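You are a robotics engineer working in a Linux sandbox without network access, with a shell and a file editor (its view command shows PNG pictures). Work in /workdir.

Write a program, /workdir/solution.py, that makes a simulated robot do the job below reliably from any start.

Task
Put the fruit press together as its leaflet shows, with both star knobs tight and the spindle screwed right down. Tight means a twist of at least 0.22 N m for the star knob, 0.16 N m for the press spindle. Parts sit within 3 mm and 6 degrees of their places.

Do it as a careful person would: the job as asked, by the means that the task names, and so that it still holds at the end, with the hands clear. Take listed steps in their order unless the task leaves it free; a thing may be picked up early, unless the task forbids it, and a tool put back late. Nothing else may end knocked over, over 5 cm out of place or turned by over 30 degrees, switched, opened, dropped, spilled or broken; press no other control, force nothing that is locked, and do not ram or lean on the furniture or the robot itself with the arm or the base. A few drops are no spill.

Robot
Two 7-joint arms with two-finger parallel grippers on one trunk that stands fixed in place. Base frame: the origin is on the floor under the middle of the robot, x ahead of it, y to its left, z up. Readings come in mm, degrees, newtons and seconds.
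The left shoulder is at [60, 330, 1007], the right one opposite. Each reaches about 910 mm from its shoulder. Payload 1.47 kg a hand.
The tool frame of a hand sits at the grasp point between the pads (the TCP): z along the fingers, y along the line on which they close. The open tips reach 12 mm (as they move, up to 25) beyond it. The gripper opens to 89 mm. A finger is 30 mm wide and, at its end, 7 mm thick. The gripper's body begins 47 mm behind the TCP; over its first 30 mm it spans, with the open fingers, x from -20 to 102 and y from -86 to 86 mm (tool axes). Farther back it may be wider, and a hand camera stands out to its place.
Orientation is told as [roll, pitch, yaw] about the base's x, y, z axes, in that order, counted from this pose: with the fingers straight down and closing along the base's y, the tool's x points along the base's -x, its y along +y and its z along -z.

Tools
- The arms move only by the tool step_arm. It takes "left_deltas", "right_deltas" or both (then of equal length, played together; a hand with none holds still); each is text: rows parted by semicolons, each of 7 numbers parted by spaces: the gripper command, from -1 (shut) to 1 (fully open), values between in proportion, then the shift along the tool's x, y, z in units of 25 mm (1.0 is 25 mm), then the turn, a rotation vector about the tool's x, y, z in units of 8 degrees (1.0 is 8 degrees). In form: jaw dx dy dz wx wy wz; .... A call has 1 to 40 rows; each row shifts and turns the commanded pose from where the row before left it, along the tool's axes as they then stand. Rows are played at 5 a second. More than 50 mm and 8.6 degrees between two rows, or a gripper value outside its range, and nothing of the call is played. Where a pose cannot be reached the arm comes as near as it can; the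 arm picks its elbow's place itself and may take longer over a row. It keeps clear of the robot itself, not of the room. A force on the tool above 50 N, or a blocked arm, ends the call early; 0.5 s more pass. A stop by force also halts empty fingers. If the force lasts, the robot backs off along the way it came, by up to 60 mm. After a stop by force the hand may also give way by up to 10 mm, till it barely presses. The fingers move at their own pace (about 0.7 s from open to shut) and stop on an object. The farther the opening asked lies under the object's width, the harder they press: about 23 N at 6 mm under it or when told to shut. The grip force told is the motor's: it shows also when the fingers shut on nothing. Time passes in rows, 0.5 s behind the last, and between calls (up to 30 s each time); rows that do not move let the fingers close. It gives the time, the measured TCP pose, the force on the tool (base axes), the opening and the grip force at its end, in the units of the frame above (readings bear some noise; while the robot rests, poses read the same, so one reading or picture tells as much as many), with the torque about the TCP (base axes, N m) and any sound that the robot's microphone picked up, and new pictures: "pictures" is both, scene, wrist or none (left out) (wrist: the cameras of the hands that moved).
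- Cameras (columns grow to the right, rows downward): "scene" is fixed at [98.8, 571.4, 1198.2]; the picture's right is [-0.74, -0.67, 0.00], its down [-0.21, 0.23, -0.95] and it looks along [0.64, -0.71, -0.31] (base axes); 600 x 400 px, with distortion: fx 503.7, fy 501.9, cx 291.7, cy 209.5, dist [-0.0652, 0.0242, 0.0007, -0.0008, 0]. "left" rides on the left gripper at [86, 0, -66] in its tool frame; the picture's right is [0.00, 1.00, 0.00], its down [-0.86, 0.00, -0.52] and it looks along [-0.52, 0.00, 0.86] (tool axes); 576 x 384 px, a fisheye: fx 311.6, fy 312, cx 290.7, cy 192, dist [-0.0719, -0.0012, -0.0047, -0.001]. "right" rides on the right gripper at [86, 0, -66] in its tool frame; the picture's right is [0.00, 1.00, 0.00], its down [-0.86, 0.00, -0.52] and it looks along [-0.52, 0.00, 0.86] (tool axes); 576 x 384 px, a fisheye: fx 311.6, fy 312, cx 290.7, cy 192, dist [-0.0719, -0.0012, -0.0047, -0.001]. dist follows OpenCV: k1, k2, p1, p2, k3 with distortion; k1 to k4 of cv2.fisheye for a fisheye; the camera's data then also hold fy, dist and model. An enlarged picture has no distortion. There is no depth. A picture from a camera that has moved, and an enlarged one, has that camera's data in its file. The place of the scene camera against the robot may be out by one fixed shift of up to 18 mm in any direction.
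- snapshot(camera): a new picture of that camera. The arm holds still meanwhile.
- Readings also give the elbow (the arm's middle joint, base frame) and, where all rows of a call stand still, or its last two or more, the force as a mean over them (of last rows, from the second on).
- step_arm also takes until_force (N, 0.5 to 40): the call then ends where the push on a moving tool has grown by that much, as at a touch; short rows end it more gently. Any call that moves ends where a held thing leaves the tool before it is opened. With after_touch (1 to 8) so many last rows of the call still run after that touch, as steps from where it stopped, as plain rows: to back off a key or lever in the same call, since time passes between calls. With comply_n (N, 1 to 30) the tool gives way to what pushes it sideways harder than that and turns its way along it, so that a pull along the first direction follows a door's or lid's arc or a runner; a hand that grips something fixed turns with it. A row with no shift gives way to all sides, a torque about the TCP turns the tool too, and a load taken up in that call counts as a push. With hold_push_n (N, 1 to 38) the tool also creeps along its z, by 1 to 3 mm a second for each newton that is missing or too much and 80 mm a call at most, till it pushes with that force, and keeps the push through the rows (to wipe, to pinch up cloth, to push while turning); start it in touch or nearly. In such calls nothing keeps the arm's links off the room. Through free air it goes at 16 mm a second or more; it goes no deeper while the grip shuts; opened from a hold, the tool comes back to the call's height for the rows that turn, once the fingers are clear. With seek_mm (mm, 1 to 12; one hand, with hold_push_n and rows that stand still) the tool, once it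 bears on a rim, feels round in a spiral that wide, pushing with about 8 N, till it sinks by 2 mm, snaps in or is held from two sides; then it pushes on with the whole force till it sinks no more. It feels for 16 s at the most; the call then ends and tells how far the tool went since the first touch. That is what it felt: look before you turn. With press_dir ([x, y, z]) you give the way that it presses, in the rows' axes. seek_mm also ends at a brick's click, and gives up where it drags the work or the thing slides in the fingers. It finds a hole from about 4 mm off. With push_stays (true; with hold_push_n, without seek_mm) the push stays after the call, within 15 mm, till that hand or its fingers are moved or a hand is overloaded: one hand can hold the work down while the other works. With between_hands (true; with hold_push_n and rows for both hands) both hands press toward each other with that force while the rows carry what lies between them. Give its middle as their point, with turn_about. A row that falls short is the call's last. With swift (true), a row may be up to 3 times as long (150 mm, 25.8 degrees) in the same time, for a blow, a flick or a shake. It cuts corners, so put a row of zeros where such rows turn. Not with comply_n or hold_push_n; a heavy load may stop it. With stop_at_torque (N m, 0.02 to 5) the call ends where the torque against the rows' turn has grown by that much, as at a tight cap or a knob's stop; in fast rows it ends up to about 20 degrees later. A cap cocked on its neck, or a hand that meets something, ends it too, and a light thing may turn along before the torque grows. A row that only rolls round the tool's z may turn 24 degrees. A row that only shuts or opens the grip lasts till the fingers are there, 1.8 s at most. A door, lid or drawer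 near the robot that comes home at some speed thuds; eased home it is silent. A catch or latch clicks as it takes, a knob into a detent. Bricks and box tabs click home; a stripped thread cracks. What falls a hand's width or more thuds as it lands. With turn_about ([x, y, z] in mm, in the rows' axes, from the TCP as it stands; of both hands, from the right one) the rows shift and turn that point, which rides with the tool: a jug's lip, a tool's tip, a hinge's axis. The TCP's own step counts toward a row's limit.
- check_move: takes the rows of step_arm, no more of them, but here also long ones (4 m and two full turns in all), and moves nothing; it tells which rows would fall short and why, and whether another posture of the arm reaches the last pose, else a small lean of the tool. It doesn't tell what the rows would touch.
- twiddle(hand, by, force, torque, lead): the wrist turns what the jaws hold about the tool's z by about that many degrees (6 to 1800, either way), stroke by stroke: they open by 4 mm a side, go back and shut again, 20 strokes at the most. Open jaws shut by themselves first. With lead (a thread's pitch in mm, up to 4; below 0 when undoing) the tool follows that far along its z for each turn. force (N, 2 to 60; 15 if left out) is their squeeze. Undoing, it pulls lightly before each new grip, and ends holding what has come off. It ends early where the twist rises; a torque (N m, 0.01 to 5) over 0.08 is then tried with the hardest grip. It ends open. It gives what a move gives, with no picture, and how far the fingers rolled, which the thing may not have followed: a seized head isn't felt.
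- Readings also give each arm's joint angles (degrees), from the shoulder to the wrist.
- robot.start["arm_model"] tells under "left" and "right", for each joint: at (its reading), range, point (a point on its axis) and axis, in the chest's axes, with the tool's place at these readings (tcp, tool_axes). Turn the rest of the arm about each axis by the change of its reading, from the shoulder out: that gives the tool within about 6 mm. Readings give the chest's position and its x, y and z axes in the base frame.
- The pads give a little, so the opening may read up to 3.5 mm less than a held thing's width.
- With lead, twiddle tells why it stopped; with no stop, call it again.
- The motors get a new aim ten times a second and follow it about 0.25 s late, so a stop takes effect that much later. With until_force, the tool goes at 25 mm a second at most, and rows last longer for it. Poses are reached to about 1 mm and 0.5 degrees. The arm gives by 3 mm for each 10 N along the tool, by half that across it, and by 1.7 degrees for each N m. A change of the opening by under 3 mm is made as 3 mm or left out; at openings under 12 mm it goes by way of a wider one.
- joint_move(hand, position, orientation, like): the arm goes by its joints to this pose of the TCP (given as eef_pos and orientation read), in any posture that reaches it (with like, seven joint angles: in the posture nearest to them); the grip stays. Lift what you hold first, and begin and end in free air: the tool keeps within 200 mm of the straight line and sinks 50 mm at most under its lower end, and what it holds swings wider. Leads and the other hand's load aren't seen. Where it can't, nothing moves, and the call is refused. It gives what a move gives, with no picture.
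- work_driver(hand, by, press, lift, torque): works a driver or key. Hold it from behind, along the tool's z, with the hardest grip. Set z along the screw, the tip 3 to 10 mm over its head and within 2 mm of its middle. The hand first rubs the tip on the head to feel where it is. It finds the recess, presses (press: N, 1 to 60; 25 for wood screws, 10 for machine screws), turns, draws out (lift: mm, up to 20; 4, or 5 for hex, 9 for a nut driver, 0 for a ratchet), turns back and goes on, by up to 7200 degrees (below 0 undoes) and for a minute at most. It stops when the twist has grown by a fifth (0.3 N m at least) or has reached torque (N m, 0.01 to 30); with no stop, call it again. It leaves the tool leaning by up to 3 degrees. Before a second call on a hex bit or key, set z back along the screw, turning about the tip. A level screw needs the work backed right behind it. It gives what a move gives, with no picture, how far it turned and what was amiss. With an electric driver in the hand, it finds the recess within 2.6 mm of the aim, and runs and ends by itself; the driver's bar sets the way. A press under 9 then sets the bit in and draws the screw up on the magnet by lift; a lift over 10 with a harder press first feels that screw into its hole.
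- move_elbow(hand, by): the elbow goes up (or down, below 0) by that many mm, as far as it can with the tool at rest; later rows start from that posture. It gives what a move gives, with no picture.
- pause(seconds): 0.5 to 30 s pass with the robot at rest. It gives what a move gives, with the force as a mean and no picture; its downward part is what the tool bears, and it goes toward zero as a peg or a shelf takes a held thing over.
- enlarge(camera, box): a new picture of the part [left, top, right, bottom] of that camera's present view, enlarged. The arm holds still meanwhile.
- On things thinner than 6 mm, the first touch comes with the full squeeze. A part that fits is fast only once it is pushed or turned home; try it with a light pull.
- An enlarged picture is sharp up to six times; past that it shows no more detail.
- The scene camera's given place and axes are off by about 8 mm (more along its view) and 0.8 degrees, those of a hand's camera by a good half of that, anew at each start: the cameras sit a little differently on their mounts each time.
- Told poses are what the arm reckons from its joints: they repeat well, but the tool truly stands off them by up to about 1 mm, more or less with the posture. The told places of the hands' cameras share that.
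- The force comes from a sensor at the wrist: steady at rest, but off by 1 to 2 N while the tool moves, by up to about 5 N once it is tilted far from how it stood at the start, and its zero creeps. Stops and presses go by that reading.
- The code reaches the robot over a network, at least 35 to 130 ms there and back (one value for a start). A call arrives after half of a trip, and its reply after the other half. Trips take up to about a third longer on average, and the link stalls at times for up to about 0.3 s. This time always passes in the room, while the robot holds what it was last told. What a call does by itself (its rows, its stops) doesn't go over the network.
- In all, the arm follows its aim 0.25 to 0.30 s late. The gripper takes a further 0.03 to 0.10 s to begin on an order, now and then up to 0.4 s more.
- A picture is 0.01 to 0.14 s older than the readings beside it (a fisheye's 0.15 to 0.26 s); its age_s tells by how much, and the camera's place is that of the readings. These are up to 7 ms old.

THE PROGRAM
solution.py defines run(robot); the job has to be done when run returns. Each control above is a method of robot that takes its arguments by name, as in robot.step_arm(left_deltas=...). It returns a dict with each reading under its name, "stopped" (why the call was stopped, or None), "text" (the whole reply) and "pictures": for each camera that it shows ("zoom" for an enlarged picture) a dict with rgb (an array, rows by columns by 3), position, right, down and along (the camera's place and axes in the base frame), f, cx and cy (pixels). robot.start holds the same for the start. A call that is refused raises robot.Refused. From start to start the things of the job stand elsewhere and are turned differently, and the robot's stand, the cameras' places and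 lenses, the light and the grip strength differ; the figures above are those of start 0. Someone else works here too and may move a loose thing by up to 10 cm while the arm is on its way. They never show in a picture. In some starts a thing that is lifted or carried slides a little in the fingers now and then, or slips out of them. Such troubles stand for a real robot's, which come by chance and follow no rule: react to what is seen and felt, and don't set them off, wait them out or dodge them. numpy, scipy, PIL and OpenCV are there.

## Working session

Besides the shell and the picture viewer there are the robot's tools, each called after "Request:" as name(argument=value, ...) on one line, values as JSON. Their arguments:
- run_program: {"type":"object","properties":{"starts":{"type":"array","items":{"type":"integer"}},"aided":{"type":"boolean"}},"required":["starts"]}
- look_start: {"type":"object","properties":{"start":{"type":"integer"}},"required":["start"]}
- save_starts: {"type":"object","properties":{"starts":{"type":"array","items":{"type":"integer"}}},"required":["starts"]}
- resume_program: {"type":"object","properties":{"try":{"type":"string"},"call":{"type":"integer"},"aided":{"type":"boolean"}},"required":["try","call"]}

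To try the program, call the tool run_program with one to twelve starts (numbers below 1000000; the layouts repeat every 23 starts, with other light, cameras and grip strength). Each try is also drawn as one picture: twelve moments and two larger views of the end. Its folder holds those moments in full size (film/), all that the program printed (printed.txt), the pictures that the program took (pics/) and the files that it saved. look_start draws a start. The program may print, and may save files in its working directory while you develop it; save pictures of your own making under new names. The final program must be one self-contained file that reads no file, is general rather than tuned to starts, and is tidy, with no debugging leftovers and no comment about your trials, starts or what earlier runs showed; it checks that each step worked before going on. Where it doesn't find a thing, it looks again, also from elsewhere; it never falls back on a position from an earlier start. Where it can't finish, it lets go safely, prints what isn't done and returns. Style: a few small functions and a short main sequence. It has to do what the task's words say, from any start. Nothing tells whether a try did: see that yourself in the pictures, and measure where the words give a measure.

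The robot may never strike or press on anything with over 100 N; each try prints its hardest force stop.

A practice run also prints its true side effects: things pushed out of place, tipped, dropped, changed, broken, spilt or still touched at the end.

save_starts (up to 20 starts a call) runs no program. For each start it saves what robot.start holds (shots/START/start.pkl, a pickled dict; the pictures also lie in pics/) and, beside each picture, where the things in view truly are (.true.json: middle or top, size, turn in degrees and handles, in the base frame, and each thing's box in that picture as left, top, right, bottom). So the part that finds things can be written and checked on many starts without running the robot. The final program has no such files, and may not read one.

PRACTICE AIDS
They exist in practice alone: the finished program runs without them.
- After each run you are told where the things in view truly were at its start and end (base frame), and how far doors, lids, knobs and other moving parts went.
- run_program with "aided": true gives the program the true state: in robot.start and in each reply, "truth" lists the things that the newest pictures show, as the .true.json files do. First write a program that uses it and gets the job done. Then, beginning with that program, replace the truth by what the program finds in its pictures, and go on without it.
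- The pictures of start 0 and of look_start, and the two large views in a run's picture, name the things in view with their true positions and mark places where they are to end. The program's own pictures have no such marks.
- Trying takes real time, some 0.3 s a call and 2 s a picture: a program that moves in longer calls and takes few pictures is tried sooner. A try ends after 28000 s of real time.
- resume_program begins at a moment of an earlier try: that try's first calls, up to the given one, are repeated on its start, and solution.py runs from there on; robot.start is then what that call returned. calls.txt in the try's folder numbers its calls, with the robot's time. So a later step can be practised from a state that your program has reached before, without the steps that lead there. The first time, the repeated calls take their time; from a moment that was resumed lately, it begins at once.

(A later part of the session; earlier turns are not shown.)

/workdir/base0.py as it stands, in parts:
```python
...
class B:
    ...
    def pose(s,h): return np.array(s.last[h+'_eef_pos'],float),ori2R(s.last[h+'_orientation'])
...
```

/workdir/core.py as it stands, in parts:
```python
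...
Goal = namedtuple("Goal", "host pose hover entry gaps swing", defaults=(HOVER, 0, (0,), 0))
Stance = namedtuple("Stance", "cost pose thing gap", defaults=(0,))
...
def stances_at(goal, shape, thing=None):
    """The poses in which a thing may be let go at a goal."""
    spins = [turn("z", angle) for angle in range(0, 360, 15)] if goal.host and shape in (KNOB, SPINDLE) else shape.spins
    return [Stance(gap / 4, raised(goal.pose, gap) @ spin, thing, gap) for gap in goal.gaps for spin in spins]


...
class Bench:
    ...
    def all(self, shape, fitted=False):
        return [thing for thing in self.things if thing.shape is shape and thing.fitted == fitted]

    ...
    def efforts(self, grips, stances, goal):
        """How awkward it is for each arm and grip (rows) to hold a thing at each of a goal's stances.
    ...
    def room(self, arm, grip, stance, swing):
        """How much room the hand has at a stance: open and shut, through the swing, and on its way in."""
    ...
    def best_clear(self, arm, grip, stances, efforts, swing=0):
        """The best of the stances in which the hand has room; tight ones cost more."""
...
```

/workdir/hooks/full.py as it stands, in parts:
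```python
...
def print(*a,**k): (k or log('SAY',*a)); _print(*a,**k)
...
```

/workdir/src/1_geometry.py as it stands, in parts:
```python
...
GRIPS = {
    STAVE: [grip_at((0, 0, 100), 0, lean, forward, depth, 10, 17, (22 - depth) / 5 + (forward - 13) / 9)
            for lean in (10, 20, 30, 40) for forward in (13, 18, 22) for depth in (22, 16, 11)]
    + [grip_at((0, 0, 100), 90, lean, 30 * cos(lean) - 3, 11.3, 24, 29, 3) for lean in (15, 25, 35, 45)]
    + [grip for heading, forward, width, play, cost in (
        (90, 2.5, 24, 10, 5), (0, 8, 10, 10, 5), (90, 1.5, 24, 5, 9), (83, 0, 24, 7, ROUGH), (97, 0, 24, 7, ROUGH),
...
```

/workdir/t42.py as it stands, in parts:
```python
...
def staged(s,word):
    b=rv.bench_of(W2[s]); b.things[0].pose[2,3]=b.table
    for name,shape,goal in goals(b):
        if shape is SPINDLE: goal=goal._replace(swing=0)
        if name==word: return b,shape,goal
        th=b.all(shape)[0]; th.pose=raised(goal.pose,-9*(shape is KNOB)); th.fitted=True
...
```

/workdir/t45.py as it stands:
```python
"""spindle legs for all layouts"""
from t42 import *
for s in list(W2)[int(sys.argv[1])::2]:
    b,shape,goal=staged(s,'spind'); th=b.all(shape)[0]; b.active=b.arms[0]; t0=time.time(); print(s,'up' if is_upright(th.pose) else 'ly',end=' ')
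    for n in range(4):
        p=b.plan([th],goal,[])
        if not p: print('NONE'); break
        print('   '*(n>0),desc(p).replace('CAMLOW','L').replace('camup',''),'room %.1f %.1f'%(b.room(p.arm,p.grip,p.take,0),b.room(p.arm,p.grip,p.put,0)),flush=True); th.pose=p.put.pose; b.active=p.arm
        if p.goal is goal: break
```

```bash
cd /workdir; cat src/4_plan.py
```

```text
# ---------------------------------------------------------------- planning clear of things

HOVER = 55
# A goal is a pose on a host, reached straight down from hover above it, the last part (entry) in a fit. The thing may
# be let go at one of the gaps above it; swing is the clockwise turn that starts its thread there.
Goal = namedtuple("Goal", "host pose hover entry gaps swing", defaults=(HOVER, 0, (0,), 0))
Stance = namedtuple("Stance", "cost pose thing gap", defaults=(0,))
Leg = namedtuple("Leg", "arm grip take put goal")
Shove = namedtuple("Shove", "arm tool stroke presses")
PADS = np.r_[np.tile((0, 0.5, 2, 3, 4), 2), np.full(6, 4), 58, 68, 60, 60, 60]


def box_gaps(boxes, points):
    """The distance from each box to the nearest of the points."""
    outside = np.maximum(np.maximum(boxes[:, :1] - points, points - boxes[:, 1:]), 0)
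    return np.sqrt((outside ** 2).sum(axis=2).min(axis=1))


def lowest(poses, boxes, pads):
    """The level of the lowest of the padded boxes at each of the poses."""
    up = poses[..., 2, :3]
    return poses[..., 2, 3] + (up @ boxes.mean(axis=1).T - np.abs(up) @ (boxes[:, 1] - boxes[:, 0]).T / 2 - pads).min(axis=-1)


def way_out(tool, grip):
    """The poses by which the open hand leaves a grip."""
    back = tool @ shift(z=-grip.lead)
    return [back, raised(back, HOVER)]


def stances_at(goal, shape, thing=None):
    """The poses in which a thing may be let go at a goal."""
    spins = [turn("z", angle) for angle in range(0, 360, 15)] if goal.host and shape in (KNOB, SPINDLE) else shape.spins
    return [Stance(gap / 4, raised(goal.pose, gap) @ spin, thing, gap) for gap in goal.gaps for spin in spins]


def cheapest_way(costs, fees):
    """The (hold, place) pairs of the takes and puts that lead most cheaply from place 0 to place 1."""
    onward = np.where(np.arange(costs.shape[1]) == 1, 0, np.inf)
    for _ in range(5):
        puts = costs + onward
        takes = costs + (fees + puts.min(axis=1))[:, None]
        onward[2:] = takes.min(axis=0)[2:]
    way, place = [], 0
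    while place != 1 and np.isfinite(takes[:, place].min()):
        hold = takes[:, place].argmin()
        way += [(hold, place), (hold, puts[hold].argmin())]
        place = way[-1][1]
    return way


class Bench:
    """The two arms, and what is known of the table and the things on it."""

    def __init__(self, robot):
        self.arms = [Arm(robot, side) for side in ("right", "left")]
        self.table, self.things, self.active = 740.0, [], None
        self.first_views, self.first_parts, self.bad_spots = [], [], []

    def all(self, shape, fitted=False):
        return [thing for thing in self.things if thing.shape is shape and thing.fitted == fitted]

    def nearest_arm(self, point):
        return min(self.arms, key=lambda arm: norm(point - arm.shoulder))

    def gap(self, pose, boxes, pads, skip, horizon=17):
        """The least distance, up to horizon, from the padded boxes at this pose to the table and the things."""
        pads, inverse = np.broadcast_to(pads, len(boxes)), inv(pose)
        least = min(horizon, lowest(pose, boxes, pads) - self.table)
        for thing in self.things:
            near = box_gaps(boxes, moved(inverse, [thing.middle])) - pads < thing.shape.radius + least
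            if thing is not skip and least > 0 and near.any():
                points, reach = moved(inverse @ thing.pose, thing.shape.points), (pads[near] + least)[:, None]
                points = points[((points > (boxes[near, 0] - reach).min(axis=0))
                                 & (points < (boxes[near, 1] + reach).max(axis=0))).all(axis=1)]
                if len(points):
                    least = min(least, (box_gaps(boxes[near], points) - pads[near]).min())
        return least

    def could_rest(self, thing, play):
        """Whether a thing could lie so: within play of something that bears it, and hardly inside anything."""
        points = thing.middle + 0.85 * (thing.points[::5] - thing.middle)
        near = [other for other in self.things if norm(other.middle - thing.middle) < other.shape.radius + thing.shape.radius]
        inside = np.any([points[:, 2] < self.table, *(other.contains(points) for other in near)], axis=0)
        return inside.mean() < play / 30 and self.gap(thing.pose, thing.shape.boxes, 0, None) < play

    def clearance(self, arm, tool, opening, skip=None):
        """How far the hand, the wrist and the forearm keep from everything."""
        wrist = arm.wrist(tool)[0]
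        links = moved(inv(tool), arm.shoulder + wrist * (1 - np.array([[0], [80], [160], [240]]) / norm(wrist)))
        balls = np.vstack([(0, 0, -246), links])[:, None].repeat(2, axis=1)
        return self.gap(tool, np.vstack([hand_boxes(round(opening)), balls]), PADS, skip)

    def is_clear(self, arm, poses, opening, load, grip, slack):
        """Whether the hand and its load keep 9 mm, less the slack, from everything at all these poses."""
        return all(self.clearance(arm, pose, opening, load) > 9 - slack
                   and (not load or self.gap(pose @ inv(grip), load.shape.boxes, 0, load) > 9 - max(slack, 0))
                   for pose in poses[::-3] + poses[-2::-3] + poses[-3::-3])

    def route(self, arm, start, end, opening, load=None, grip=None, slack=0):
        """The corners of a short clear way that rises straight from start and sinks straight to end, or None.

        A load keeps away from the table's edge and from over the basket, where it would be lost if it fell.
        """
        def column(pose):
            rise = (raised(pose, height) for height in (0, 20, 45, 70, 95, 125, 160, 200, 250))
            return [next(rise), *itertools.takewhile(lambda above: np.isfinite(arm.strain(above, slack)), rise)]

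        def length(a, b):
            step, places = step_between(a, b), np.linspace(a[:2, 3], b[:2, 3], 9)
            risk = max(600 - b[0, 3], 0) + 400 * (cdist(places, baskets) < 100).sum() / 9 if load else 0
            return max(norm(step[:3]), 5 * norm(step[3:])) + (40 + 2 * risk) * (norm(step) > 1)

        baskets = np.reshape([base.middle[:2] for base in self.all(BASE)], (-1, 2))
        first, last, halfway = column(start), column(end), start @ nudge(step_between(start, end) / 2)
        vias = [shift(min(600 - pose[0, 3], -50)) @ pose for pose in (start, end)]
        between = (vias[0][:3, 3] + vias[1][:3, 3]) / 2
        vias.append(shift(*between) @ pointing(bearing(between - arm.shoulder), 25))
        vias += [shift(x - halfway[0, 3]) @ halfway for x in (610, 660, 770) if load]
        corners = first + [raised(pose, self.table + z - pose[2, 3]) for pose in vias for z in (200, 270, 330)] + last
        left = [norm(corner[:3, 3] - end[:3, 3]) for corner in corners]
        queue, reached = [(length(start, pose) + left[i], [i]) for i, pose in enumerate(first)], set()
        while queue:
            queue.sort(reverse=True)
            total, way = queue.pop()
            if way[-1] in reached:
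                continue
            a, b = corners[way[-2:][0]], corners[way[-1]]
            poses = line(a, b, 14, 6)
            if np.isfinite(arm.strain(np.array(poses), slack)).all() and self.is_clear(arm, [a] + poses, opening, load, grip, slack):
                if way[-1] >= len(corners) - len(last):
                    return [start, *(corners[i] for i in way), end]
                reached.add(way[-1])
                queue += [(total - left[way[-1]] + length(b, corners[i]) + left[i], way + [i])
                          for i in range(len(first), len(corners)) if i not in reached]
        return None

    def lowered(self, arm, poses):
        """The way through the poses, sunk until the load is carried just clear of what stands below."""
        def is_free(pose):
            return (np.isfinite(arm.strain(pose)) and self.clearance(arm, pose, arm.width, arm.load) > 16
                    and self.gap(pose @ inv(arm.grip), arm.load.shape.boxes, 0, arm.load) > 16)

        places = np.array(poses)[:, :3, 3]
        drops = [0, *(next(drop for drop in range(0, 400, 12) if not is_free(raised(pose, -12 - drop))) for pose in poses[1:-1]), 0]
        apart = norm(places[:, None, :2] - places[:, :2], axis=2)
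        levels = np.minimum((places[:, 2] - drops - 3 * np.maximum(apart - 18, 0)).max(axis=1), places[:, 2])
        way = [raised(pose, level - pose[2, 3]) for pose, level in zip(poses, levels)]
        return way[:1] + [pose for a, b, drop in zip(way, way[1:], places[1:, 2] - levels[1:])
                          if drop < 1 or norm(step_between(a, b)) > 1 for pose in line(a, b, 32, 8.5)]

    def follow_route(self, arm, end):
        """Takes the arm to the tool pose end; a load is carried low and slowly."""
        trip = arm, arm.pose, end, max(arm.width, arm.opening), arm.load, arm.grip
        way = self.route(*trip, slack=-7) or self.route(*trip, slack=1) or self.route(*trip, slack=5)
        if not way:
            raise FellShort(f"no clear way for the {arm.side} arm")
        poses = way[:1]
        for a, b in zip(way, way[1:]):
            if norm(step_between(a, b)) > 1:
                poses += line(a, b, 22 if arm.load else 40) + [b]
        arm.travel((self.lowered(arm, poses) if arm.load else poses)[1:-1] or [end])

    def move(self, arm, end, opening=None):
        """Takes the arm and its load to the tool pose end, with the other arm out of the way."""
        if self.active not in (None, arm) or arm.is_contorted() and not arm.load:
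            self.park(self.active or arm)
        self.active = arm
        arm.opening = arm.opening if opening is None else opening
        try:
            self.follow_route(arm, end)
        except FellShort:
            self.park(arm)
            self.active = arm
            self.follow_route(arm, end)

    def parking(self, arm):
        return shift(620, np.sign(arm.shoulder[1]) * 540, self.table + 340) @ pointing(0, 25)

    def park(self, arm):
        """Takes the arm aside, and its joints back into their posture."""
        try:
            self.follow_route(arm, self.parking(arm))
        except FellShort:
            arm.play(line(arm.pose, raised(arm.pose, self.table + 340 - arm.pose[2, 3])))
        if arm.pose[2, 3] > self.table + 280:
            arm.swing_to(self.parking(arm))
        self.active = None

    def freedom(self, spots, thing):
        """How far these spots on the table lie from all but the thing, and within the strip that the arms reach well."""
        taken = np.vstack([other.points[::5] for other in self.things if other is not thing] + self.bad_spots)
        x, y, _ = spots.T
        return np.min([KDTree(taken[:, :2]).query(spots[:, :2])[0], x - 450, 800 - x, 570 - abs(y)], axis=0)

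    def stations(self, thing):
        """Goals at which a thing can be put down to be gripped anew: the freest spots of the table, or its stand."""
        shape = thing.shape
        goals = [Goal(stand, raised(stand.pose, 4), HOVER, PILOT) for stand in self.all(STAND) if shape is SPINDLE]
        for y in range(-480, 481, 120):
            spots = grid(range(540, 741, 20), range(y - 50, y + 51, 20), [self.table])
            rooms = self.freedom(spots, thing)
            for rest in RESTS[shape]:
                if rooms.max() > norm(moved(rest, shape.points)[:, :2], axis=1).max() + 20:
                    goals += [Goal(None, shift(*spots[rooms.argmax()]) @ turn("z", angle) @ rest)
                              for angle in range(0, shape.period if is_upright(rest) else 360, 20)]
        return goals

    def efforts(self, grips, stances, goal):
        """How awkward it is for each arm and grip (rows) to hold a thing at each of a goal's stances.

        A thing is never put down with one finger under it.
        """
        poses, grips = np.array([stance.pose for stance in stances]), np.array([grip.pose for grip in grips])[:, None]
        tools = np.array([poses @ grips, shift(z=goal.hover) @ poses @ grips, poses @ turn("z", -goal.swing) @ grips])
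        rolls = np.abs(tools[0, ..., 2, 1])
        costs = 4 * rolls + [stance.cost for stance in stances]
        costs[(lowest(tools[0], hand_boxes(24), 0) < self.table) | (rolls > 0.5) & (goal.pose is not None)] = np.inf
        return np.vstack([costs + arm.strain(tools).max(axis=0) for arm in self.arms])

    def room(self, arm, grip, stance, swing):
        """How much room the hand has at a stance: open and shut, through the swing, and on its way in."""
        tools = [stance.pose @ turn("z", -angle) @ grip.pose for angle in np.arange(0, swing + 1, 20)]
        trials = [(tool, opening, stance.thing) for tool in tools for opening in (grip.opening, grip.width)]
        trials += [(raised(way_out(tools[0], grip)[0], height), grip.opening, None) for height in (0, 18, 36) if grip.lead]
        room = 15
        for trial in trials:
            room = min(room, self.clearance(arm, *trial)) if room > 1.5 else room
        return room

    def best_clear(self, arm, grip, stances, efforts, swing=0):
        """The best of the stances in which the hand has room; tight ones cost more."""
        best = Stance(np.inf, None, None)
        for i in itertools.takewhile(lambda i: efforts[i] < best.cost, np.argsort(efforts)):
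            room = self.room(arm, grip, stances[i], swing)
            if room > 1.5 and efforts[i] + 4 / room < best.cost:
                best = stances[i]._replace(cost=efforts[i] + 4 / room)
        return best

    def first_leg(self, things, goals, failures):
        """The first leg of the easiest way to bring one of the things to the first goal, by the others if need be, or None.

        Room is checked only for the ways that look best.
        """
        shape, only = things[0].shape, things[0] if len(things) == 1 else None
        places = [[Stance(norm(thing.middle - goals[0].pose[:3, 3]) / 50, thing.pose @ spin, thing) for thing in things for spin in shape.spins]]
        holds, goals = list(itertools.product(self.arms, GRIPS[shape])), [Goal(None, None), *goals]
        places += [stances_at(place, shape, only) for place in goals[1:]]
        efforts = [self.efforts(GRIPS[shape], stances, place) for stances, place in zip(places, goals)]
        costs, checked = np.column_stack([effort.min(axis=1) for effort in efforts]), {}
        costs[:, 2:] += 2.5
        costs[[grip.cost >= ROUGH for _, grip in holds], 1] = np.inf
        fees = [6 + grip.cost + (arm is not self.active)
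                + sum(2 + 3 * (leg.grip is grip) for leg in failures if leg.arm is arm) for arm, grip in holds]
        while way := cheapest_way(costs, fees):
            if all(step in checked for step in way):
                leg = Leg(*holds[way[0][0]], checked[way[0]], checked[way[1]], goals[way[1][1]])
                if self.route(leg.arm, raised(leg.take.pose @ leg.grip.pose, HOVER), raised(
                        leg.put.pose @ leg.grip.pose, leg.goal.hover), leg.grip.width, leg.take.thing, leg.grip.pose):
                    return leg
                costs[way[1]] = np.inf
            for hold, place in way:
                if (hold, place) not in checked:
                    checked[hold, place] = self.best_clear(*holds[hold], places[place], efforts[place][hold], goals[place].swing)
                    costs[hold, place] = checked[hold, place].cost
                    if np.isinf(costs[hold, place]):
                        break
        return None

    def plan(self, things, goal, failures):
        """The next leg that brings one of the things toward the goal, straight there or else by stations, or None."""
        return self.first_leg(things, [goal], failures) or self.first_leg(things, [goal, *self.stations(things[0])], failures)

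    def clearing(self, thing, failures):
        """The leg that takes the nearest movable neighbour of a thing away, or None. Staves may leave their sockets."""
        def apart(points):
            return KDTree(thing.points[:, :2]).query(points[:, :2])[0].min()

        movable = [other for other in self.things if other is not thing and other.shape in GRIPS and apart(other.points) < 65
                   and (not other.fitted or other.shape is thing.shape is STAVE)]
        legs = (self.first_leg([other], [goal], failures) for other in sorted(movable, key=lambda other: apart(other.points))
                for goal in sorted(self.stations(other), key=lambda goal: norm(step_between(other.pose, goal.pose) * (1, 1, 1, 9, 9, 1)))
                if apart(moved(goal.pose, other.shape.points[::9])) > 120)
        return next(filter(None, itertools.islice(legs, 200)), None)

    def shoves(self, thing):
        """Yields how far a thing can be shoved in all directions, where the fingertips touch down for it, and their stroke.

        It follows fully when they are behind it; at least by half when they press on it, as long as they stay on it.
        No stroke takes it near the table's front edge.
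        """
        level = max(max(thing.points[:, 2].min(), self.table) + 3, thing.points[:, 2].max() - 20)
        points, core = thing.points[thing.points[:, 2] > level - 3], thing.shape.boxes + [[1.5], [-1.5]]
        for way in circle(1, 0, 24):
            along, spare = (points - thing.middle) @ way, max(thing.middle[0] - 540, 0) / max(-way[0], 1e-3)
            rear = points[(along + 2 * norm(np.cross(points - thing.middle, way)[:, 2:], axis=1)).argmin()]
            top = points[(points[:, 2] - 0.4 * norm(points - rear - 6 * way, axis=1)).argmax()]
            for length in range(10, 301, 10):
                if way[0] < -0.01 and length > spare or self.gap(shift(*length * way + 2 * UP) @ thing.pose, core, 0, thing) <= 0:
                    break
                yield length * way, Shove(None, shift(*rear[:2] - 16 * way[:2], level), (length + 12) * way, False)
                if length < np.ptp(along) and (way[0] > -0.01 or 2 * length < spare):
                    yield 0.8 * length * way, Shove(None, shift(*top), 2 * length * way, True)

    def shoving(self, thing):
        """The shove that brings a thing best into the open, or None. Chance decides between those about as good."""
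        def is_free(arm, tools, skip):
            return np.isfinite(arm.strain(np.array(tools))).all() and all(self.clearance(arm, tool, 0, skip) > 1.5 for tool in tools)

        moves, shoves = zip(*self.shoves(thing), (np.zeros(3), None))
        rooms = np.minimum(self.freedom(np.vstack([thing.points[::19] + move for move in moves]), thing), 60)
        worths = rooms.reshape(len(moves), -1).mean(axis=1) - np.abs(norm(moves, axis=1) - 50) / 15 + np.random.normal(0, 1, len(moves))
        for shove in filter(None, [shoves[i] for i in np.argsort(-worths)]):
            for heading, lean, arm in itertools.product((0, -25, 25, -50, 50, -80, 80), (20, 8, 35, 50, 65), self.arms):
                spot = shove.tool[:3, 3]
                tool = grip_at(spot, bearing(spot - arm.shoulder) + heading, lean, 30 * cos(lean), 0, 0, 0).pose
                if (is_free(arm, line(raised(tool, HOVER + 15), tool, 15)[::-1], thing if shove.presses else None)
                        and is_free(arm, line(tool, shift(*shove.stroke) @ tool, 12)[::-1], thing)):
                    return shove._replace(arm=arm, tool=tool)
        return None

    def stowing(self, leg):
        """The leg that puts the load of an unfinished one down at the handiest station."""
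        thing, grip = leg.take.thing, leg.grip._replace(pose=leg.arm.grip)
        puts = [(self.best_clear(leg.arm, grip, stances, self.efforts([grip], stances, goal)[self.arms.index(leg.arm)]), goal)
                for goal in self.stations(thing) for stances in [stances_at(goal, thing.shape, thing)]]
        puts = [(put, goal) for put, goal in puts if put.pose is not None]
        if not puts:
            raise Trouble(f"no place to put the {thing.shape.name} down")
        return Leg(leg.arm, grip, leg.take, *min(puts, key=lambda pair: pair[0].cost + norm(step_between(thing.pose, pair[0].pose)[3:]) / 20))
```

```bash
cd /workdir; cat src/5_find.py
```

```text
# ---------------------------------------------------------------- finding the things

STOCK = {LEAFLET: 1, RACK: 1, HOOP: 1, PLATE: 1, BEAM: 1, SPINDLE: 1, STAND: 1, SLEEVE: 2, KNOB: 2}
SIDES = (-65, 56), (0, 6), (65, 56), (0, 42)
DEVIATIONS = sorted(itertools.product(range(0, 61, 10), range(0, 41, 10), range(-36, 37, 12), (0, -20, 20)), key=norm)


def look_from(bench, arm, tools, point, radius):
    """Yields a picture of all within radius of point, from the first of the tool poses that the arm reaches in the clear."""
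    for tool in tools:
        if np.isfinite(arm.strain(tool, -12)) and bench.clearance(arm, tool, 30) > 16:
            with suppress(FellShort):
                bench.move(arm, tool, 0)
            yield arm.picture(moved(arm.pose @ CAMERA, (0, 0, 400)) if point is None else point, radius)
            return


def look_round(bench, arm, point, radius, distance, sides):
    """Pictures of a place from as near as the arm gets to several sides, each given as a heading away from the arm's and a lean."""
    def tools(aside, lean):
        for back, farther, steeper, swing in DEVIATIONS:
            axes = pointing(bearing(outward) + aside + swing, lean - steeper)
            yield shift(*point - 3 * back * outward - moved(axes @ CAMERA, (0, 0, distance + 3 * farther))) @ axes

    outward = square_to(UP, point - arm.shoulder)
    return [view for side in sides for view in look_from(bench, arm, tools(*side), point, radius)]


def survey(bench, offset=0):
    """Looks over the whole table, and notes its colour as each camera sees it."""
    spots = [(arm, x + offset, np.sign(arm.shoulder[1]) * (y - offset))
             for arm in bench.arms for x, y in ((700, 550), (570, 400), (700, 240), (570, 90))]
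    views = [view for arm, x, y in spots for view in
             look_from(bench, arm, (shift(x - back, y, 1080) @ pointing(0, 31) for back in range(0, 200, 8)), None, 1000)]
    for arm in bench.arms:
        arm.table_tones = np.median([view.table_tones(bench.table) for view in views if view.arm is arm], axis=0)
    return views


def yaw_span(thing, degrees):
    """How far to search a thing's turn about the upright; not at all for a round one."""
    return degrees if thing.shape.period > 15 or not is_upright(thing.pose) else 0


def find(bench, views, shape):
    """The best match for a thing of this shape that stands on the table and is none of the known things, or None."""
    overview, reach = Overview(views, bench.things), 4 + shape.radius / 20
    best, least = None, 0.33
    for rest in [shift(z=4), *RESTS[SPINDLE]] if shape is SPINDLE else [UPRIGHT]:
        for likeness, placing in itertools.islice(overview.candidates(shape.marks_at(rest), TABLE, [bench.table] * 2, 0, 20), 4):
            if likeness > least:
                thing = Thing(shape, placing @ rest)
                match = fit(views, thing, (reach, reach, 0, 0, 0, yaw_span(thing, 36 if shape is KNOB else 9)), bench.things)
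                quality = likeness * match.score * min(2 * match.share, 1)
                if match.score > 0.52 and quality > least:
                    best, least = Thing(shape, match.pose), quality
    return best


def calibrate(bench, base, views, spans):
    """Finds from the base and the fingertips how each camera sits on its hand, and where the base truly stands."""
    frame = shift(*base.middle)
    matches = [(view, match) for view in views for match in [fit([view], base, spans, bench.things)] if match.score > 0.45]
    if any(sum(view.arm is arm for view, _ in matches) < 3 for arm in bench.arms):
        raise Trouble("the base is not seen well enough")
    tips = [(view.arm, moved(inv(view.camera) @ match.pose, TIPS.middle)) for view in views for match in
            [fit([view], Thing(TIPS, view.hand.pose), (0, 9, 9, 0, 0, 0), frame=view.hand.pose)] if match.score > 0.55]
    play = np.diag(np.repeat([0.6, 0.06], 3) ** 2)
    scales = [np.linalg.cholesky(inv(inv(match.weight) + play)).T for _, match in matches]

    def unpack(values):
        mounts = dict(zip(bench.arms, map(nudge, values[:12].reshape(2, 6))))
        return mounts, frame @ shift(*values[12:15]) @ turn("z", values[15]) @ inv(frame) @ base.pose

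    def misses(values):
        mounts, pose = unpack(values)
        seen = (view.camera @ inv(view.hand.pose @ CAMERA @ mounts[view.arm]) @ pose @ inv(match.pose) for view, match in matches)
        steps = [scale @ step_between(frame, move @ frame) for scale, move in zip(scales, seen)]
        asides = [np.cross(moved(inv(CAMERA @ mounts[arm]), TIPS.middle), tip / norm(tip)) / 0.4 for arm, tip in tips]
        return np.r_[np.ravel(steps), np.ravel(asides), values[:12] / np.tile(np.repeat([5, 0.5], 3), 2)]

    mounts, base.pose = unpack(least_squares(misses, np.zeros(16), loss="soft_l1", f_scale=2).x)
    for arm in bench.arms:
        arm.mount = mounts[arm]
    bench.table = base.pose[2, 3]


def take_stock(bench, views):
    """Adds those things to the bench that are still unknown and show in the views; true if none is missing then."""
    for shape, count in STOCK.items():
        for _ in range(count - len(bench.all(shape))):
            thing = find(bench, views, FULL_RACK if shape is RACK else shape)
            if not thing:
                break
            bench.things.append(Thing(shape, thing.pose))
            if shape is RACK:
                bench.things += [Thing(STAVE, thing.pose @ slot) for slot in SLOTS]
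            if shape is SPINDLE and is_upright(thing.pose) and not bench.all(STAND):
                under = fit(views, Thing(STAND, raised(thing.pose, -4)), (1, 1, 0, 0, 0, 90), bench.things)
                bench.things.append(Thing(STAND, under.pose))
    return all(len(bench.all(shape)) == count for shape, count in STOCK.items())


def get_bearings(bench):
    """Finds the base, calibrates the cameras on it, and finds everything else."""
    for arm in bench.arms:
        arm.swing_to(bench.parking(arm))
    views = survey(bench)
    base = find(bench, views, BASE) or find(bench, survey(bench, 50), BASE)
    if not base:
        raise Trouble("the base is not found")
    base.pose = base.pose @ turn("z", 180 * (base.pose[0, 0] < 0))
    bench.things.append(base)
    close_views = [view for arm in bench.arms[::-1] for view in
                   look_round(bench, arm, base.pose[:3, 3] + 50 * UP, 200, 330, ((-50, 38), (0, 10), (50, 38), (0, 45)))]
    calibrate(bench, base, close_views, (14, 14, 14, 1.2, 1.2, 1.5))
    if not take_stock(bench, views):
        take_stock(bench, survey(bench, 50))
    calibrate(bench, base, close_views, (3, 3, 3, 0.6, 0.6, 0.6))
    bench.first_views = views
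    bench.first_parts = [Thing(thing.shape, thing.pose) for thing in bench.things if thing.shape in GRIPS]


def guesses(bench, views, shape, area, apart):
    """How a fallen thing may lie in the area, on the table or on other things: (likeness, placing, rest), the best first."""
    found = []
    for covering, height in ((bench.things, 25), ([thing for thing in bench.things if thing.shape in (shape, LEAFLET)], 190)):
        overview = Overview(views, covering)
        for rest in RESTS[shape]:
            candidates = overview.candidates(shape.marks_at(rest), area, (bench.table, bench.table + height), 45, apart)
            found += itertools.islice(((likeness, placing, rest) for likeness, placing in candidates
                                       if bench.could_rest(Thing(shape, placing @ rest), 14)), 4)
    return sorted(found, key=lambda guess: -guess[0])


def readings(bench, views, shape, point):
    """Yields the ways in which a thing near the point fits the views, each with its score. Level and upright are the likeliest."""
    reach, along = max(45, 0.7 * shape.radius), max(6.5, shape.radius / 7)
    ideas = guesses(bench, views, shape, (point[:2] - reach, point[:2] + reach), 7)
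    ideas = [idea for rest in RESTS[shape] for idea in [idea for idea in ideas if idea[2] is rest][:4]]
    ideas += [(likeness, placing @ turn("z", 180), rest) for likeness, placing, rest in ideas if shape is BEAM and not is_upright(rest)]
    for likeness, placing, rest in ideas:
        frame, swing = shift(*moved(placing @ rest, shape.middle)) @ turn("z", bearing(placing[:, 0])), 500 / shape.radius
        level = Thing(shape, frame @ shift(*-moved(rest, shape.middle)) @ rest)
        for thing, spans, bonus in ((level, (7, along, 9, 0, 0, yaw_span(level, 1.5 * swing)), 0.04),
                                    (Thing(shape, placing @ rest), (4, along, 6, swing, 1.5 * swing, swing), 0)):
            thing.pose = fit(views, thing, spans, bench.things, frame).pose
            match = fit(views, thing, np.divide(spans, 3), bench.things, frame)
            thing.pose = match.pose
            sunk = max(bench.table - thing.points[:, 2].min(), 0)
            if likeness > 0.45 and match.share > 0.4 and bench.could_rest(thing, 6):
                yield match.score + bonus + 0.02 * rest[2, 2] - 0.025 * max(sunk - 1, 0), Thing(shape, raised(thing.pose, sunk))


def examine(bench, shape, point):
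    """How well a thing of this shape shows near the point from all sides, and that thing."""
    views = look_round(bench, bench.nearest_arm(point), point, shape.radius + 90, 220 + shape.radius, SIDES)
    return max(readings(bench, views, shape, point), key=lambda reading: reading[0], default=(0, None))


def search(bench, shape, near):
    """Looks for a thing that has gone astray, first near a point and where the table has changed; true if it is found."""
    gone = [part for part in bench.first_parts if all(norm(part.middle - thing.middle) > 6 for thing in bench.things)]
    for offset in (0, 50):
        views, tried, best = survey(bench, offset), [], (0.64, None)
        for view, earlier in zip(views, [] if offset else bench.first_views):
            view.compare(earlier, gone, bench.table)
        for area in np.clip([near[:2] - 190, near[:2] + 190], *TABLE), TABLE:
            limit = len(tried) + 3
            for likeness, placing, rest in guesses(bench, views, shape, area, 20) if not best[1] else []:
                point = moved(placing @ rest, shape.middle)
                if likeness > 0.5 and best[0] < 0.7 and len(tried) < limit and all(norm(point[:2] - other[:2]) > 35 for other in tried):
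                    tried.append(point)
                    best = max(best, examine(bench, shape, point), key=lambda finding: finding[0])
        if thing := best[1]:
            thing.astray = True
            bench.things.append(thing)
            return True
    return False
```

```bash
cd /workdir; cat src/6_handle.py src/7_main.py
```

```text
# ---------------------------------------------------------------- taking and fitting a part

def let_go(arm, grip):
    """Opens the fingers and takes the hand clear."""
    arm.load = None
    arm.set_opening(grip.opening)
    back, above = way_out(arm.pose, grip)
    arm.travel(line(arm.pose, back, 10) + line(back, above, 14))


def seen_at(bench, arm, thing, spans):
    """The thing's pose as a close picture shows it within the spans."""
    match = fit([arm.picture(thing.middle, thing.shape.radius + 12)], thing, spans, bench.things)
    if match.score < 0.45:
        thing.in_doubt = True
        raise Trouble(f"the {thing.shape.name} is not where it was")
    return match.pose


def take(bench, leg):
    """Takes hold of the leg's thing, where a last picture shows it, and lifts it."""
    arm, grip, thing = leg.arm, leg.grip, leg.take.thing
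    thing.pose = leg.take.pose
    bench.move(arm, way_out(thing.pose @ grip.pose, grip)[-1], grip.opening)
    with suppress(*[Trouble] * thing.astray):
        thing.pose = seen_at(bench, arm, thing, (4, 4, 0, 0, 0, yaw_span(thing, 5)))
    tool = thing.pose @ grip.pose
    if bench.clearance(arm, tool, grip.opening, thing) < 0.3:
        raise Trouble(f"no room for the fingers at the {thing.shape.name}")
    back, above = way_out(tool, grip)
    thing.in_doubt = True
    arm.travel(line(arm.pose, above) + line(above, raised(back, 40), 10))
    if arm.feel([back, tool], 6):
        arm.travel([raised(arm.pose, 1.5)])
    offset = step_between(tool, arm.pose) * (1, 0, 1, 0, 1, 0)
    if norm(offset[:3]) < 5:
        arm.set_opening(0)
    if abs(arm.width + 1 - grip.width) > 4 or norm(offset[:3]) >= 5:
        let_go(arm, grip)
        raise Trouble(f"the {thing.shape.name} was missed")
    arm.load, arm.grip, thing.in_doubt, thing.fitted = thing, grip.pose @ nudge(offset), False, False
    arm.travel(line(arm.pose, raised(arm.pose, 25), 8))


def gauge_load(bench, arm, spans):
    """Measures how the load sits in the fingers."""
    match = fit([arm.picture(arm.load.middle, arm.load.shape.radius + 15)], arm.load, spans, bench.things, arm.pose)
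    if match.score > 0.45:
        arm.load.pose, arm.grip = match.pose, inv(match.pose) @ arm.pose


def sighted(bench, arm, goal):
    """The correction that a picture from here makes to the goal's place."""
    if not goal.host:
        return np.eye(4)
    match = fit([arm.picture(goal.pose[:3, 3], 150)], goal.host, (2.5, 2.5, 0, 0, 0, 0.6), bench.things)
    return match.pose @ inv(goal.host.pose) if match.score > 0.6 else np.eye(4)


def lower_in(arm, goal, seat, gap, seek):
    """Lowers the load to gap above the pose seat, feeling for the opening if it lands beside it; true if it went in."""
    def height():
        return arm.load.pose[2, 3] - seat[2, 3]

    tool = seat @ arm.grip
    arm.travel(line(arm.pose, raised(tool, height())))
    touched = (arm.feel([raised(tool, goal.entry + 7)], 6)
               or arm.feel([raised(tool, goal.entry + 4), raised(tool, gap or -3)], 5, stride=3))
    if touched and goal.entry and height() > gap + 3:
        arm.play([arm.pose], hold_push_n=6, seek_mm=seek, press_dir=(-arm.pose[2, :3]).tolist())
    return not touched or height() < max(gap + 2, 10, goal.entry - 12)


def thread_takes(arm, goal, hanging):
    """Turns the load clockwise; true if a light pull then shows that its thread holds."""
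    axis = arm.load.pose[:3, 3]
    arm.play(arc(raised(arm.pose, -0.5), axis, 0, -goal.swing, 6), stop_at_torque=0.25)
    for _ in range(4):
        arm.play([raised(arm.pose, 2)])
        if hanging - arm.force[2] > 3:
            return True
    return False


def set_down(bench, leg):
    """Carries the load to the leg's goal, lets go of it there and looks that it stays."""
    arm, thing, goal = leg.arm, leg.arm.load, leg.goal
    seat = raised(leg.put.pose, -leg.put.gap)
    first = (4, 0.8, 4, 3, 6, 2) if thing.astray else (1.5, 0.8, 1, 1, 1.5, 1)
    for spans, seek in ((first, 4), ((8, 0.8, 12, 1, 12, 1), 6), ((3, 0.8, 3, 1, 3, 1), 9)):
        bench.move(arm, raised(leg.put.pose, goal.hover) @ arm.grip)
        gauge_load(bench, arm, spans)
        hanging = arm.force[2]
        if (lower_in(arm, goal, sighted(bench, arm, goal) @ seat, leg.put.gap, seek)
                and (not goal.swing or thread_takes(arm, goal, hanging))):
            break
        arm.travel(line(arm.pose, raised(arm.pose, leg.put.pose[2, 3] + goal.hover - thing.pose[2, 3]), 10))
    else:
        bench.bad_spots += [] if goal.host else [seat[:3, 3]]
        raise Trouble(f"the {thing.shape.name} does not go in")
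    thing.pose = seat @ turn("z", bearing((inv(seat) @ thing.pose)[:, 0]) if goal.swing else 0)
    thing.astray = True
    let_go(arm, leg.grip)
    seen_at(bench, arm, thing, (3, 3, 6, 1.5, 1.5, yaw_span(thing, 4)))


def is_at(thing, goal):
    """Whether a thing sits at the goal, however it is turned about its own axis."""
    return (norm(thing.middle - moved(goal.pose, thing.shape.middle)) < 4
            and abs(thing.pose[:3, 2] @ goal.pose[:3, 2]) > cos(5))


def recover(bench, leg):
    """Puts down what is left in the hand after a mishap, and looks for all things whose place is in doubt."""
    if leg and leg.arm.load:
        set_down(bench, bench.stowing(leg))
    for thing in [thing for thing in bench.things if thing.in_doubt]:
        bench.things.remove(thing)
        if arm := bench.active:
            way = line(arm.pose, raised(arm.pose, np.clip(bench.table + 270 - arm.pose[2, 3], 0, 140)), 20)
            arm.play([pose for pose in way if np.isfinite(arm.strain(pose))])
        search(bench, thing.shape, thing.middle)


def shove_free(bench, thing, shove):
    """Shoves a thing that cannot be gripped where it lies."""
    arm = shove.arm
    bench.move(arm, raised(shove.tool, HOVER), 0)
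    thing.in_doubt = True
    touched = arm.feel([raised(shove.tool, 8), raised(shove.tool, -5 * shove.presses)], 3)
    if shove.presses and touched:
        arm.play(line(arm.pose, shift(*shove.stroke) @ arm.pose, 6), hold_push_n=4, press_dir=(-arm.pose[2, :3]).tolist())
    else:
        arm.feel([shift(*shove.stroke + UP) @ arm.pose], 10)
    arm.travel(line(arm.pose, raised(arm.pose, HOVER), 14))
    raise Trouble(f"the {thing.shape.name} had to be shoved into the open")


def next_leg(bench, shape, goal, failures):
    """The next leg for a part of this shape, or for what hems it in, or None.

    Strays come first; one that cannot be gripped waits for the others, unless it lies on the base.
    """
    def first(legs):
        return next(filter(None, legs), None)

    def freeing(thing):
        return bench.clearing(thing, failures) or (shove := bench.shoving(thing)) and shove_free(bench, thing, shove)

    strays, others = ([thing for thing in bench.all(shape) if thing.astray == astray] for astray in (True, False))
    urgent = [thing for thing in strays if norm((thing.middle - bench.all(BASE)[0].middle)[:2]) < 100]
    return (first(bench.plan([thing], goal, failures) or freeing(thing) for thing in urgent)
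            or first(bench.plan(things, goal, failures) for things in [[thing] for thing in strays] + [others] if things)
            or first(map(freeing, strays + others)))


def put_in(bench, shape, goal):
    """Gets a part of this shape into the goal, whatever befalls it on the way, and returns it."""
    leg, failures = None, []
    for _ in range(24):
        try:
            recover(bench, leg)
            if not bench.all(shape) and not search(bench, shape, goal.pose[:3, 3]):
                break
            for thing in bench.all(shape):
                if is_at(thing, goal):
                    thing.fitted = True
                    return thing
            leg = next_leg(bench, shape, goal, failures)
            if not leg:
                break
            take(bench, leg)
            set_down(bench, leg)
        except Trouble as trouble:
            print("Trying again, as", trouble)
            failures += [leg] if leg else []
    raise Trouble(f"a {shape.name} could not be {'brought to its place' if bench.all(shape) else 'found'}")


# ---------------------------------------------------------------- tightening

KNOB_PITCH, KNOB_TWIST = 1.5, 0.32
SPINDLE_PITCH, SPINDLE_TWIST, CRANK_RADIUS = 4, 0.25, 39
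# The shut fingers beside the spindle's hub, with their tips below its bar.
CRANKS = [grip_at((0, 0, BAR_HEIGHT), 0, lean, 15 * cos(lean) + 13.5 * np.tan(np.radians(lean)), 17, 0, 0)
          for lean in (15, 20, 25, 30, 35)]


def widest_stroke(bench, knob):
    """The arm, grip and tool pose for the widest stroke that can be made on a knob, and that stroke."""
    stances, grips = [Stance(0, knob.pose @ spin, knob) for spin in KNOB.spins], GRIPS[KNOB][:20:2]
    for sweep in (144, 108, 72, 36):
        efforts = bench.efforts(grips, stances, Goal(None, knob.pose, swing=sweep))
        choices = [(stance.cost + grip.cost, arm, grip, stance.pose @ grip.pose)
                   for (arm, grip), effort in zip(itertools.product(bench.arms, grips), efforts)
                   for stance in [bench.best_clear(arm, grip, stances, effort, sweep)] if stance.cost < 8]
        if choices:
            return (*min(choices, key=lambda choice: choice[0])[1:], sweep)
    raise Trouble("a star knob is out of reach")


def tighten_knob(bench, knob):
    """Screws a knob down stroke by stroke until it takes the twist."""
    arm, grip, tool, sweep = widest_stroke(bench, knob)
    axis, seat = knob.pose[:3, 3], bench.table + BEAM_TOP
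    full = 360 * (axis[2] - seat) / KNOB_PITCH
    bench.move(arm, raised(tool, HOVER), grip.opening)
    arm.feel([tool], 6)
    rest = arm.twist(axis)
    for turned in range(0, int(full) + 1500, sweep):
        start = raised(tool, -KNOB_PITCH * min(turned + sweep / 2, full) / 360)
        back = wrapped(heading_of(start) - heading_of(arm.aim) - sweep / 2) + sweep / 2
        arm.travel(arc(start, axis, -back, 0, 22), strained=True, swift=True)
        arm.set_opening(0)
        if arm.play(arc(start, axis, 0, -sweep, 8), strained=True, stop_at_torque=0.2):
            for _ in range(10):
                if arm.twist(axis) - rest > KNOB_TWIST:
                    knob.pose = raised(knob.pose, seat - axis[2])
                    let_go(arm, grip)
                    if turned + sweep < full - 600:
                        raise Trouble("a star knob jams above the crossbeam")
                    return
                arm.play([swung(arm.pose, axis, -2)])
        arm.set_opening(grip.opening)
    let_go(arm, grip)
    raise Trouble("a star knob does not come tight")


def crank_stance(bench, spindle):
    """The arm, and its tool pose on the spindle's axis, that best go round the spindle."""
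    drop, choices = bench.table + NUT_TOP - HUB_FOOT - spindle.pose[2, 3], []
    for arm, grip, heading in itertools.product(bench.arms, CRANKS, range(-90, 91, 15)):
        tool = shift(*spindle.pose[:3, 3]) @ turn("z", heading) @ grip.pose
        tools = np.array([shift(x, y, z) @ tool for x, y, _ in circle(CRANK_RADIUS, 0, 8) for z in (drop, HOVER)])
        choices.append((arm.strain(tools).max() + grip.cost, arm, tool, tools[::2]))
    for cost, arm, tool, tools in sorted(choices, key=lambda choice: choice[0]):
        if np.isfinite(cost) and all(bench.clearance(arm, pose, 0, spindle) > 3 for pose in tools):
            return arm, tool
    raise Trouble("the spindle is out of reach")


def tighten_spindle(bench, spindle):
    """Cranks the spindle down by its bar, slowly toward the end, until it takes the twist."""
    arm, tool = crank_stance(bench, spindle)
    axis, start = spindle.pose[:3, 3], bearing(spindle.pose[:, 0]) + 90
    travel = axis[2] - (bench.table + NUT_TOP - HUB_FOOT)

    def crank(angle):
        drop = min(travel, SPINDLE_PITCH * angle / 360)
        return shift(CRANK_RADIUS * cos(start - angle), CRANK_RADIUS * cos(start - angle - 90), -drop) @ tool

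    def takes_twist(angle):
        arm.travel([crank(angle - 10)])
        rest = arm.twist(axis)
        for step in np.arange(0, 36, 1.5):
            arm.play([crank(angle + step)], strained=True)
            if arm.twist(axis) - rest > SPINDLE_TWIST:
                arm.travel([crank(angle + step - 10), crank(angle + step - 20)])
                return True
        return False

    bench.move(arm, raised(crank(0), HOVER), 0)
    arm.feel([crank(0)], 6)
    turned, full, tight = 0, 360 * travel / SPINDLE_PITCH, False
    while turned < full + 900 and not tight:
        stride = 6 if turned < full - 300 else 1.8
        stopped = arm.play([crank(turned + stride * i) for i in range(1, 37)], until_force=4)
        turned += wrapped(start - bearing(arm.aim[:3, 3] - tool[:3, 3]) - turned - 120) + 120
        tight = stopped and takes_twist(turned)
    arm.travel(line(arm.pose, raised(arm.pose, HOVER), 14))
    if not tight or turned < full - 270:
        raise Trouble("the spindle does not come right down and tight")
    spindle.pose = raised(spindle.pose, -travel)


# ---------------------------------------------------------------- the job

def fit_staves(bench, base):
    """The far sockets come first and apart, as they may be reached only with the fingers on a stave's edges."""
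    goals = [Goal(base, base.pose @ turn("z", angle) @ shift(SOCKET_RADIUS, 0, SOCKET_FLOOR) @ turn("z", 90),
                  112, SOCKET_TOP - SOCKET_FLOOR, (0, 5, 9, 14))
             for angle in (0, -60, 60, -30, -90, -120, 30, -150, 90, 120, 150, 180)]
    for _ in range(40):
        empty = [goal for goal in goals if not any(is_at(stave, goal) for stave in bench.all(STAVE, fitted=True))]
        if not empty:
            return
        put_in(bench, STAVE, empty[0])
    raise Trouble("the staves do not stay in their sockets")


def fit_hoop(bench, base):
    put_in(bench, HOOP, Goal(base, base.pose @ shift(z=HOOP_FOOT), 40, 14, (0, 5, 9)))


def fit_plate(bench, base):
    put_in(bench, PLATE, Goal(base, base.pose @ shift(z=SOCKET_TOP), 105, 85))


def fit_sleeves(bench, base):
    for y in (-ROD_Y, ROD_Y):
        put_in(bench, SLEEVE, Goal(base, base.pose @ shift(0, y, POST_TOP), 106, ROD_TOP - POST_TOP))


def fit_beam(bench, base):
    put_in(bench, BEAM, Goal(base, base.pose @ shift(z=BEAM_FOOT) @ turn("z", 90), 46, ROD_TOP - BEAM_FOOT))


def fit_knobs(bench, base):
    for y in (ROD_Y, -ROD_Y):
        tighten_knob(bench, put_in(bench, KNOB, Goal(base, base.pose @ shift(0, y, ROD_TOP - 1), 18, swing=60)))


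def fit_spindle(bench, base):
    beam = bench.all(BEAM, fitted=True)[0]
    nut = base.pose @ shift(z=NUT_TOP - PILOT)
    tighten_spindle(bench, put_in(bench, SPINDLE, Goal(beam, nut, PILOT + 16, PILOT)))


STEPS = [("staves", fit_staves), ("hoop", fit_hoop), ("pressing plate", fit_plate), ("sleeves", fit_sleeves),
         ("crossbeam", fit_beam), ("star knobs", fit_knobs), ("spindle", fit_spindle)]


def withdraw(bench):
    """Takes the working hand clear, after lowering whatever it still holds until it rests."""
    arm = bench.active
    if arm and arm.load:
        arm.feel([raised(arm.pose, bench.table - arm.pose[2, 3])], 4)
        arm.load = None
        arm.set_opening(arm.width + 10)
    if arm:
        bench.park(arm)


def run(robot):
    bench, undone = Bench(robot), list(STEPS)
    try:
        get_bearings(bench)
        while undone:
            undone[0][1](bench, bench.all(BASE)[0])
            undone.pop(0)
    except (Trouble, robot.Refused) as trouble:
        print(f"Not done: {', '.join(name for name, _ in undone)}; {trouble}.")
    try:
        withdraw(bench)
    except (Trouble, robot.Refused) as trouble:
        print(f"The hand is not clear: {trouble}.")
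```

```bash
cd /workdir; export OMP_NUM_THREADS=1 OPENBLAS_NUM_THREADS=1; (timeout 500 python t45.py 0 spind > tmp/a0.txt 2>&1 &) ; timeout 500 python t45.py 1 spind > tmp/a1.txt 2>&1; sleep 5; cat tmp/a0.txt tmp/a1.txt | cut -c1-200
```

```text
2 ly  r g6 w28 take (730 -500 773) lean35 h-104 rel-90 L c13.1 | put (706 -95 953) lean55 h-15 rel-35  c3.0  room 2.5 1.5
8 ly  r g6 w28 take (565 -403 772) lean35 h48 rel57 L c11.2 | put (706 -46 953) lean55 h-15 rel-38  c3.0  room 2.5 1.5
1 up  r g2 w28 take (652 -360 826) lean30 h-90 rel-87  c7.4 | put (714 -104 974) lean30 h15 rel-4  c0.3  room 15.0 15.0
10 ly  r g30 w9 take (616 -330 774) lean10 h149 rel149 L c8.3 | put (520 -287 774) lean10 h170 rel165 L c0.6 STATION up0 room 6.4 6.4
    r g6 w28 take (560 -294 773) lean35 h170 rel166 L c9.3 | put (716 -16 954) lean55 h60 rel34  c3.0  room 2.2 1.5
3 ly  r g39 w8 take (612 -350 770) lean0 h7 rel9  c7.1 | put (519 -169 770) lean0 h25 rel6  c1.1 STATION up0 room 4.4 4.6
    r g6 w28 take (547 -191 773) lean35 h-110 rel-126 L c6.7 | put (712 -164 954) lean55 h45 rel31  c2.9  room 2.5 1.5
5 ly  r g31 w9 take (675 -599 772) lean10 h-9 rel15  c9.3 | put (560 -33 773) lean10 h-10 rel-41  c0.9 STATION up0 room 5.5 6.4
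    r g7 w28 take (520 -26 772) lean35 h-10 rel-43  c8.0 | put (715 -184 953) lean55 h-59 rel-72 L c3.9  room 2.5 1.5
11 up  r g2 w28 take (652 -358 827) lean30 h-90 rel-87  c7.4 | put (714 -103 975) lean30 h15 rel-4  c0.3  room 14.5 15.0
14 ly  r g6 w28 take (605 -411 772) lean35 h109 rel117 L c10.7 | put (716 -16 953) lean55 h60 rel34  c3.0  room 2.5 1.5
16 ly  r g45 w8 take (656 -319 772) lean20 h164 rel163 L c8.8 | put (540 -331 772) lean20 h-140 rel-140 L c1.1 STATION up0 room 2.3 4.2
    r g6 w28 take (553 -306 772) lean35 h130 rel127 L c9.3 | put (715 -17 953) lean55 h60 rel34  c3.0  room 2.5 1.5
7 ly  r g6 w28 take (595 -562 772) lean35 h28 rel52 L c12.0 | put (712 -164 954) lean55 h45 rel31  c2.9  room 2.5 1.5
0 up  r g2 w28 take (652 -459 827) lean30 h-90 rel-77  c7.2 | put (714 -200 975) lean30 h0 rel-11  c0.3  room 15.0 15.0
9 ly  r g6 w28 take (601 -429 773) lean35 h-169 rel-159 L c11.6 | put (716 -68 954) lean55 h60 rel38  c3.0  room 2.5 1.5
13 up  r g2 w28 take (652 -332 828) lean30 h90 rel91  c7.5 | put (715 -57 976) lean30 h30 rel7  c0.3  room 15.0 15.0
4 up  r g2 w28 take (652 -332 826) lean30 h90 rel90  c7.5 | put (715 -57 974) lean30 h30 rel7  c0.3  room 15.0 15.0
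6 ly  r g6 w28 take (606 -522 774) lean35 h89 rel108 L c11.0 | put (707 -95 954) lean55 h-15 rel-35  c3.0  room 2.5 1.5
12 ly  r g6 w28 take (557 -485 772) lean35 h52 rel69 L c11.2 | put (707 -95 953) lean55 h-15 rel-35  c3.0  room 2.5 1.5
15 ly  r g34 w8 take (604 -343 769) lean0 h29 rel30  c8.7 | put (519 -129 769) lean0 h-65 rel-89  c1.1 STATION up0 room 4.5 4.6
    r g6 w28 take (547 -151 772) lean35 h-110 rel-130 L c7.6 | put (716 -16 953) lean55 h60 rel35  c3.0  room 2.5 1.5
```

```bash
cd /workdir; export OMP_NUM_THREADS=1 OPENBLAS_NUM_THREADS=1; cat t42.py; cat > t46.py <<'E'
from t42 import *
for s in (2,8,6,7):
    b,shape,goal=staged(s,'spind'); th=b.all(shape)[0]; b.active=b.arms[0]
    print(s)
    for gi,g in enumerate(GRIPS[shape]):
        if not 6<=gi<30: continue
        st=stances_at(goal,shape,th); ef=b.efforts([g],st,goal)
        tk=[Stance(0,th.pose@sp,th) for sp in shape.spins]; et=b.efforts([g],tk,Goal(None,None))
        out=[]
        for ai,arm in enumerate(b.arms[:1]):
            fin=np.isfinite(ef[ai]); rooms=[b.room(arm,g,st[i],0) for i in np.flatnonzero(fin)]
            ft=np.isfinite(et[ai]); rt=[b.room(arm,g,tk[i],0) for i in np.flatnonzero(ft)]
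            out.append('put n%d room %.1f best %.1f | take n%d room %.1f best %.1f'%(fin.sum(),max(rooms,default=-9),b.best_clear(arm,g,st,ef[ai]).cost,ft.sum(),max(rt,default=-9),b.best_clear(arm,g,tk,et[ai]).cost))
        print('  g',gi,'cost %.1f'%g.cost,*out)
    if s==8: break
E
python t46.py
```

```text
"""spindle plans with the press complete, random lying poses"""
from t31 import *
W2=pickle.load(open('tmp/worlds2.pkl','rb')); rng=np.random.default_rng(int(sys.argv[1])); word=sys.argv[2]
def staged(s,word):
    b=rv.bench_of(W2[s]); b.things[0].pose[2,3]=b.table
    for name,shape,goal in goals(b):
        if shape is SPINDLE: goal=goal._replace(swing=0)
        if name==word: return b,shape,goal
        th=b.all(shape)[0]; th.pose=raised(goal.pose,-9*(shape is KNOB)); th.fitted=True
def legs(b,th,goal):
    for n in range(5):
        p=b.plan([th],goal,[])
        if not p: return 'X'
        th.pose=p.put.pose; b.active=p.arm
        if p.goal is goal: return str(n+1)
    return 'L'
if __name__=='__main__':
  for s in list(W2)[int(sys.argv[1])::2]:
    b,shape,goal=staged(s,word); th=b.all(shape)[0]; p0=th.pose; t0=time.time(); msg='%d y%.0f %s (%.0f,%.0f) %s |'%(s,b.things[0].pose[1,3],'up' if is_upright(p0) else 'ly',*p0[:2,3],legs(b,th,goal))
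    for k in range(int(sys.argv[3])):
        while True:
            rest=RESTS[shape][rng.integers(len(RESTS[shape]))]; th.pose=shift(rng.uniform(510,800),rng.uniform(-550,300),b.table)@turn('z',rng.uniform(0,360))@rest
            if b.gap(raised(th.pose,5),shape.boxes,0,th)>3 and norm((th.middle-b.things[0].middle)[:2])>100: break
        m=th.middle; d=b.freedom(th.points,th).min(); h=bearing(th.pose[:,2]); r=legs(b,th,goal); msg+=' '+r+('(%.0f,%.0f,f%.0f,h%.0f)'%(*m[:2],d,h) if r=='X' else '')
    print(msg,'%.0fs'%(time.time()-t0),flush=True)Traceback (most recent call last):
  File "/workdir/t46.py", line 1, in <module>
    from t42 import *
  File "/workdir/t42.py", line 3, in <module>
    W2=pickle.load(open('tmp/worlds2.pkl','rb')); rng=np.random.default_rng(int(sys.argv[1])); word=sys.argv[2]
                                                                                ~~~~~~~~^^^
IndexError: list index out of range
```

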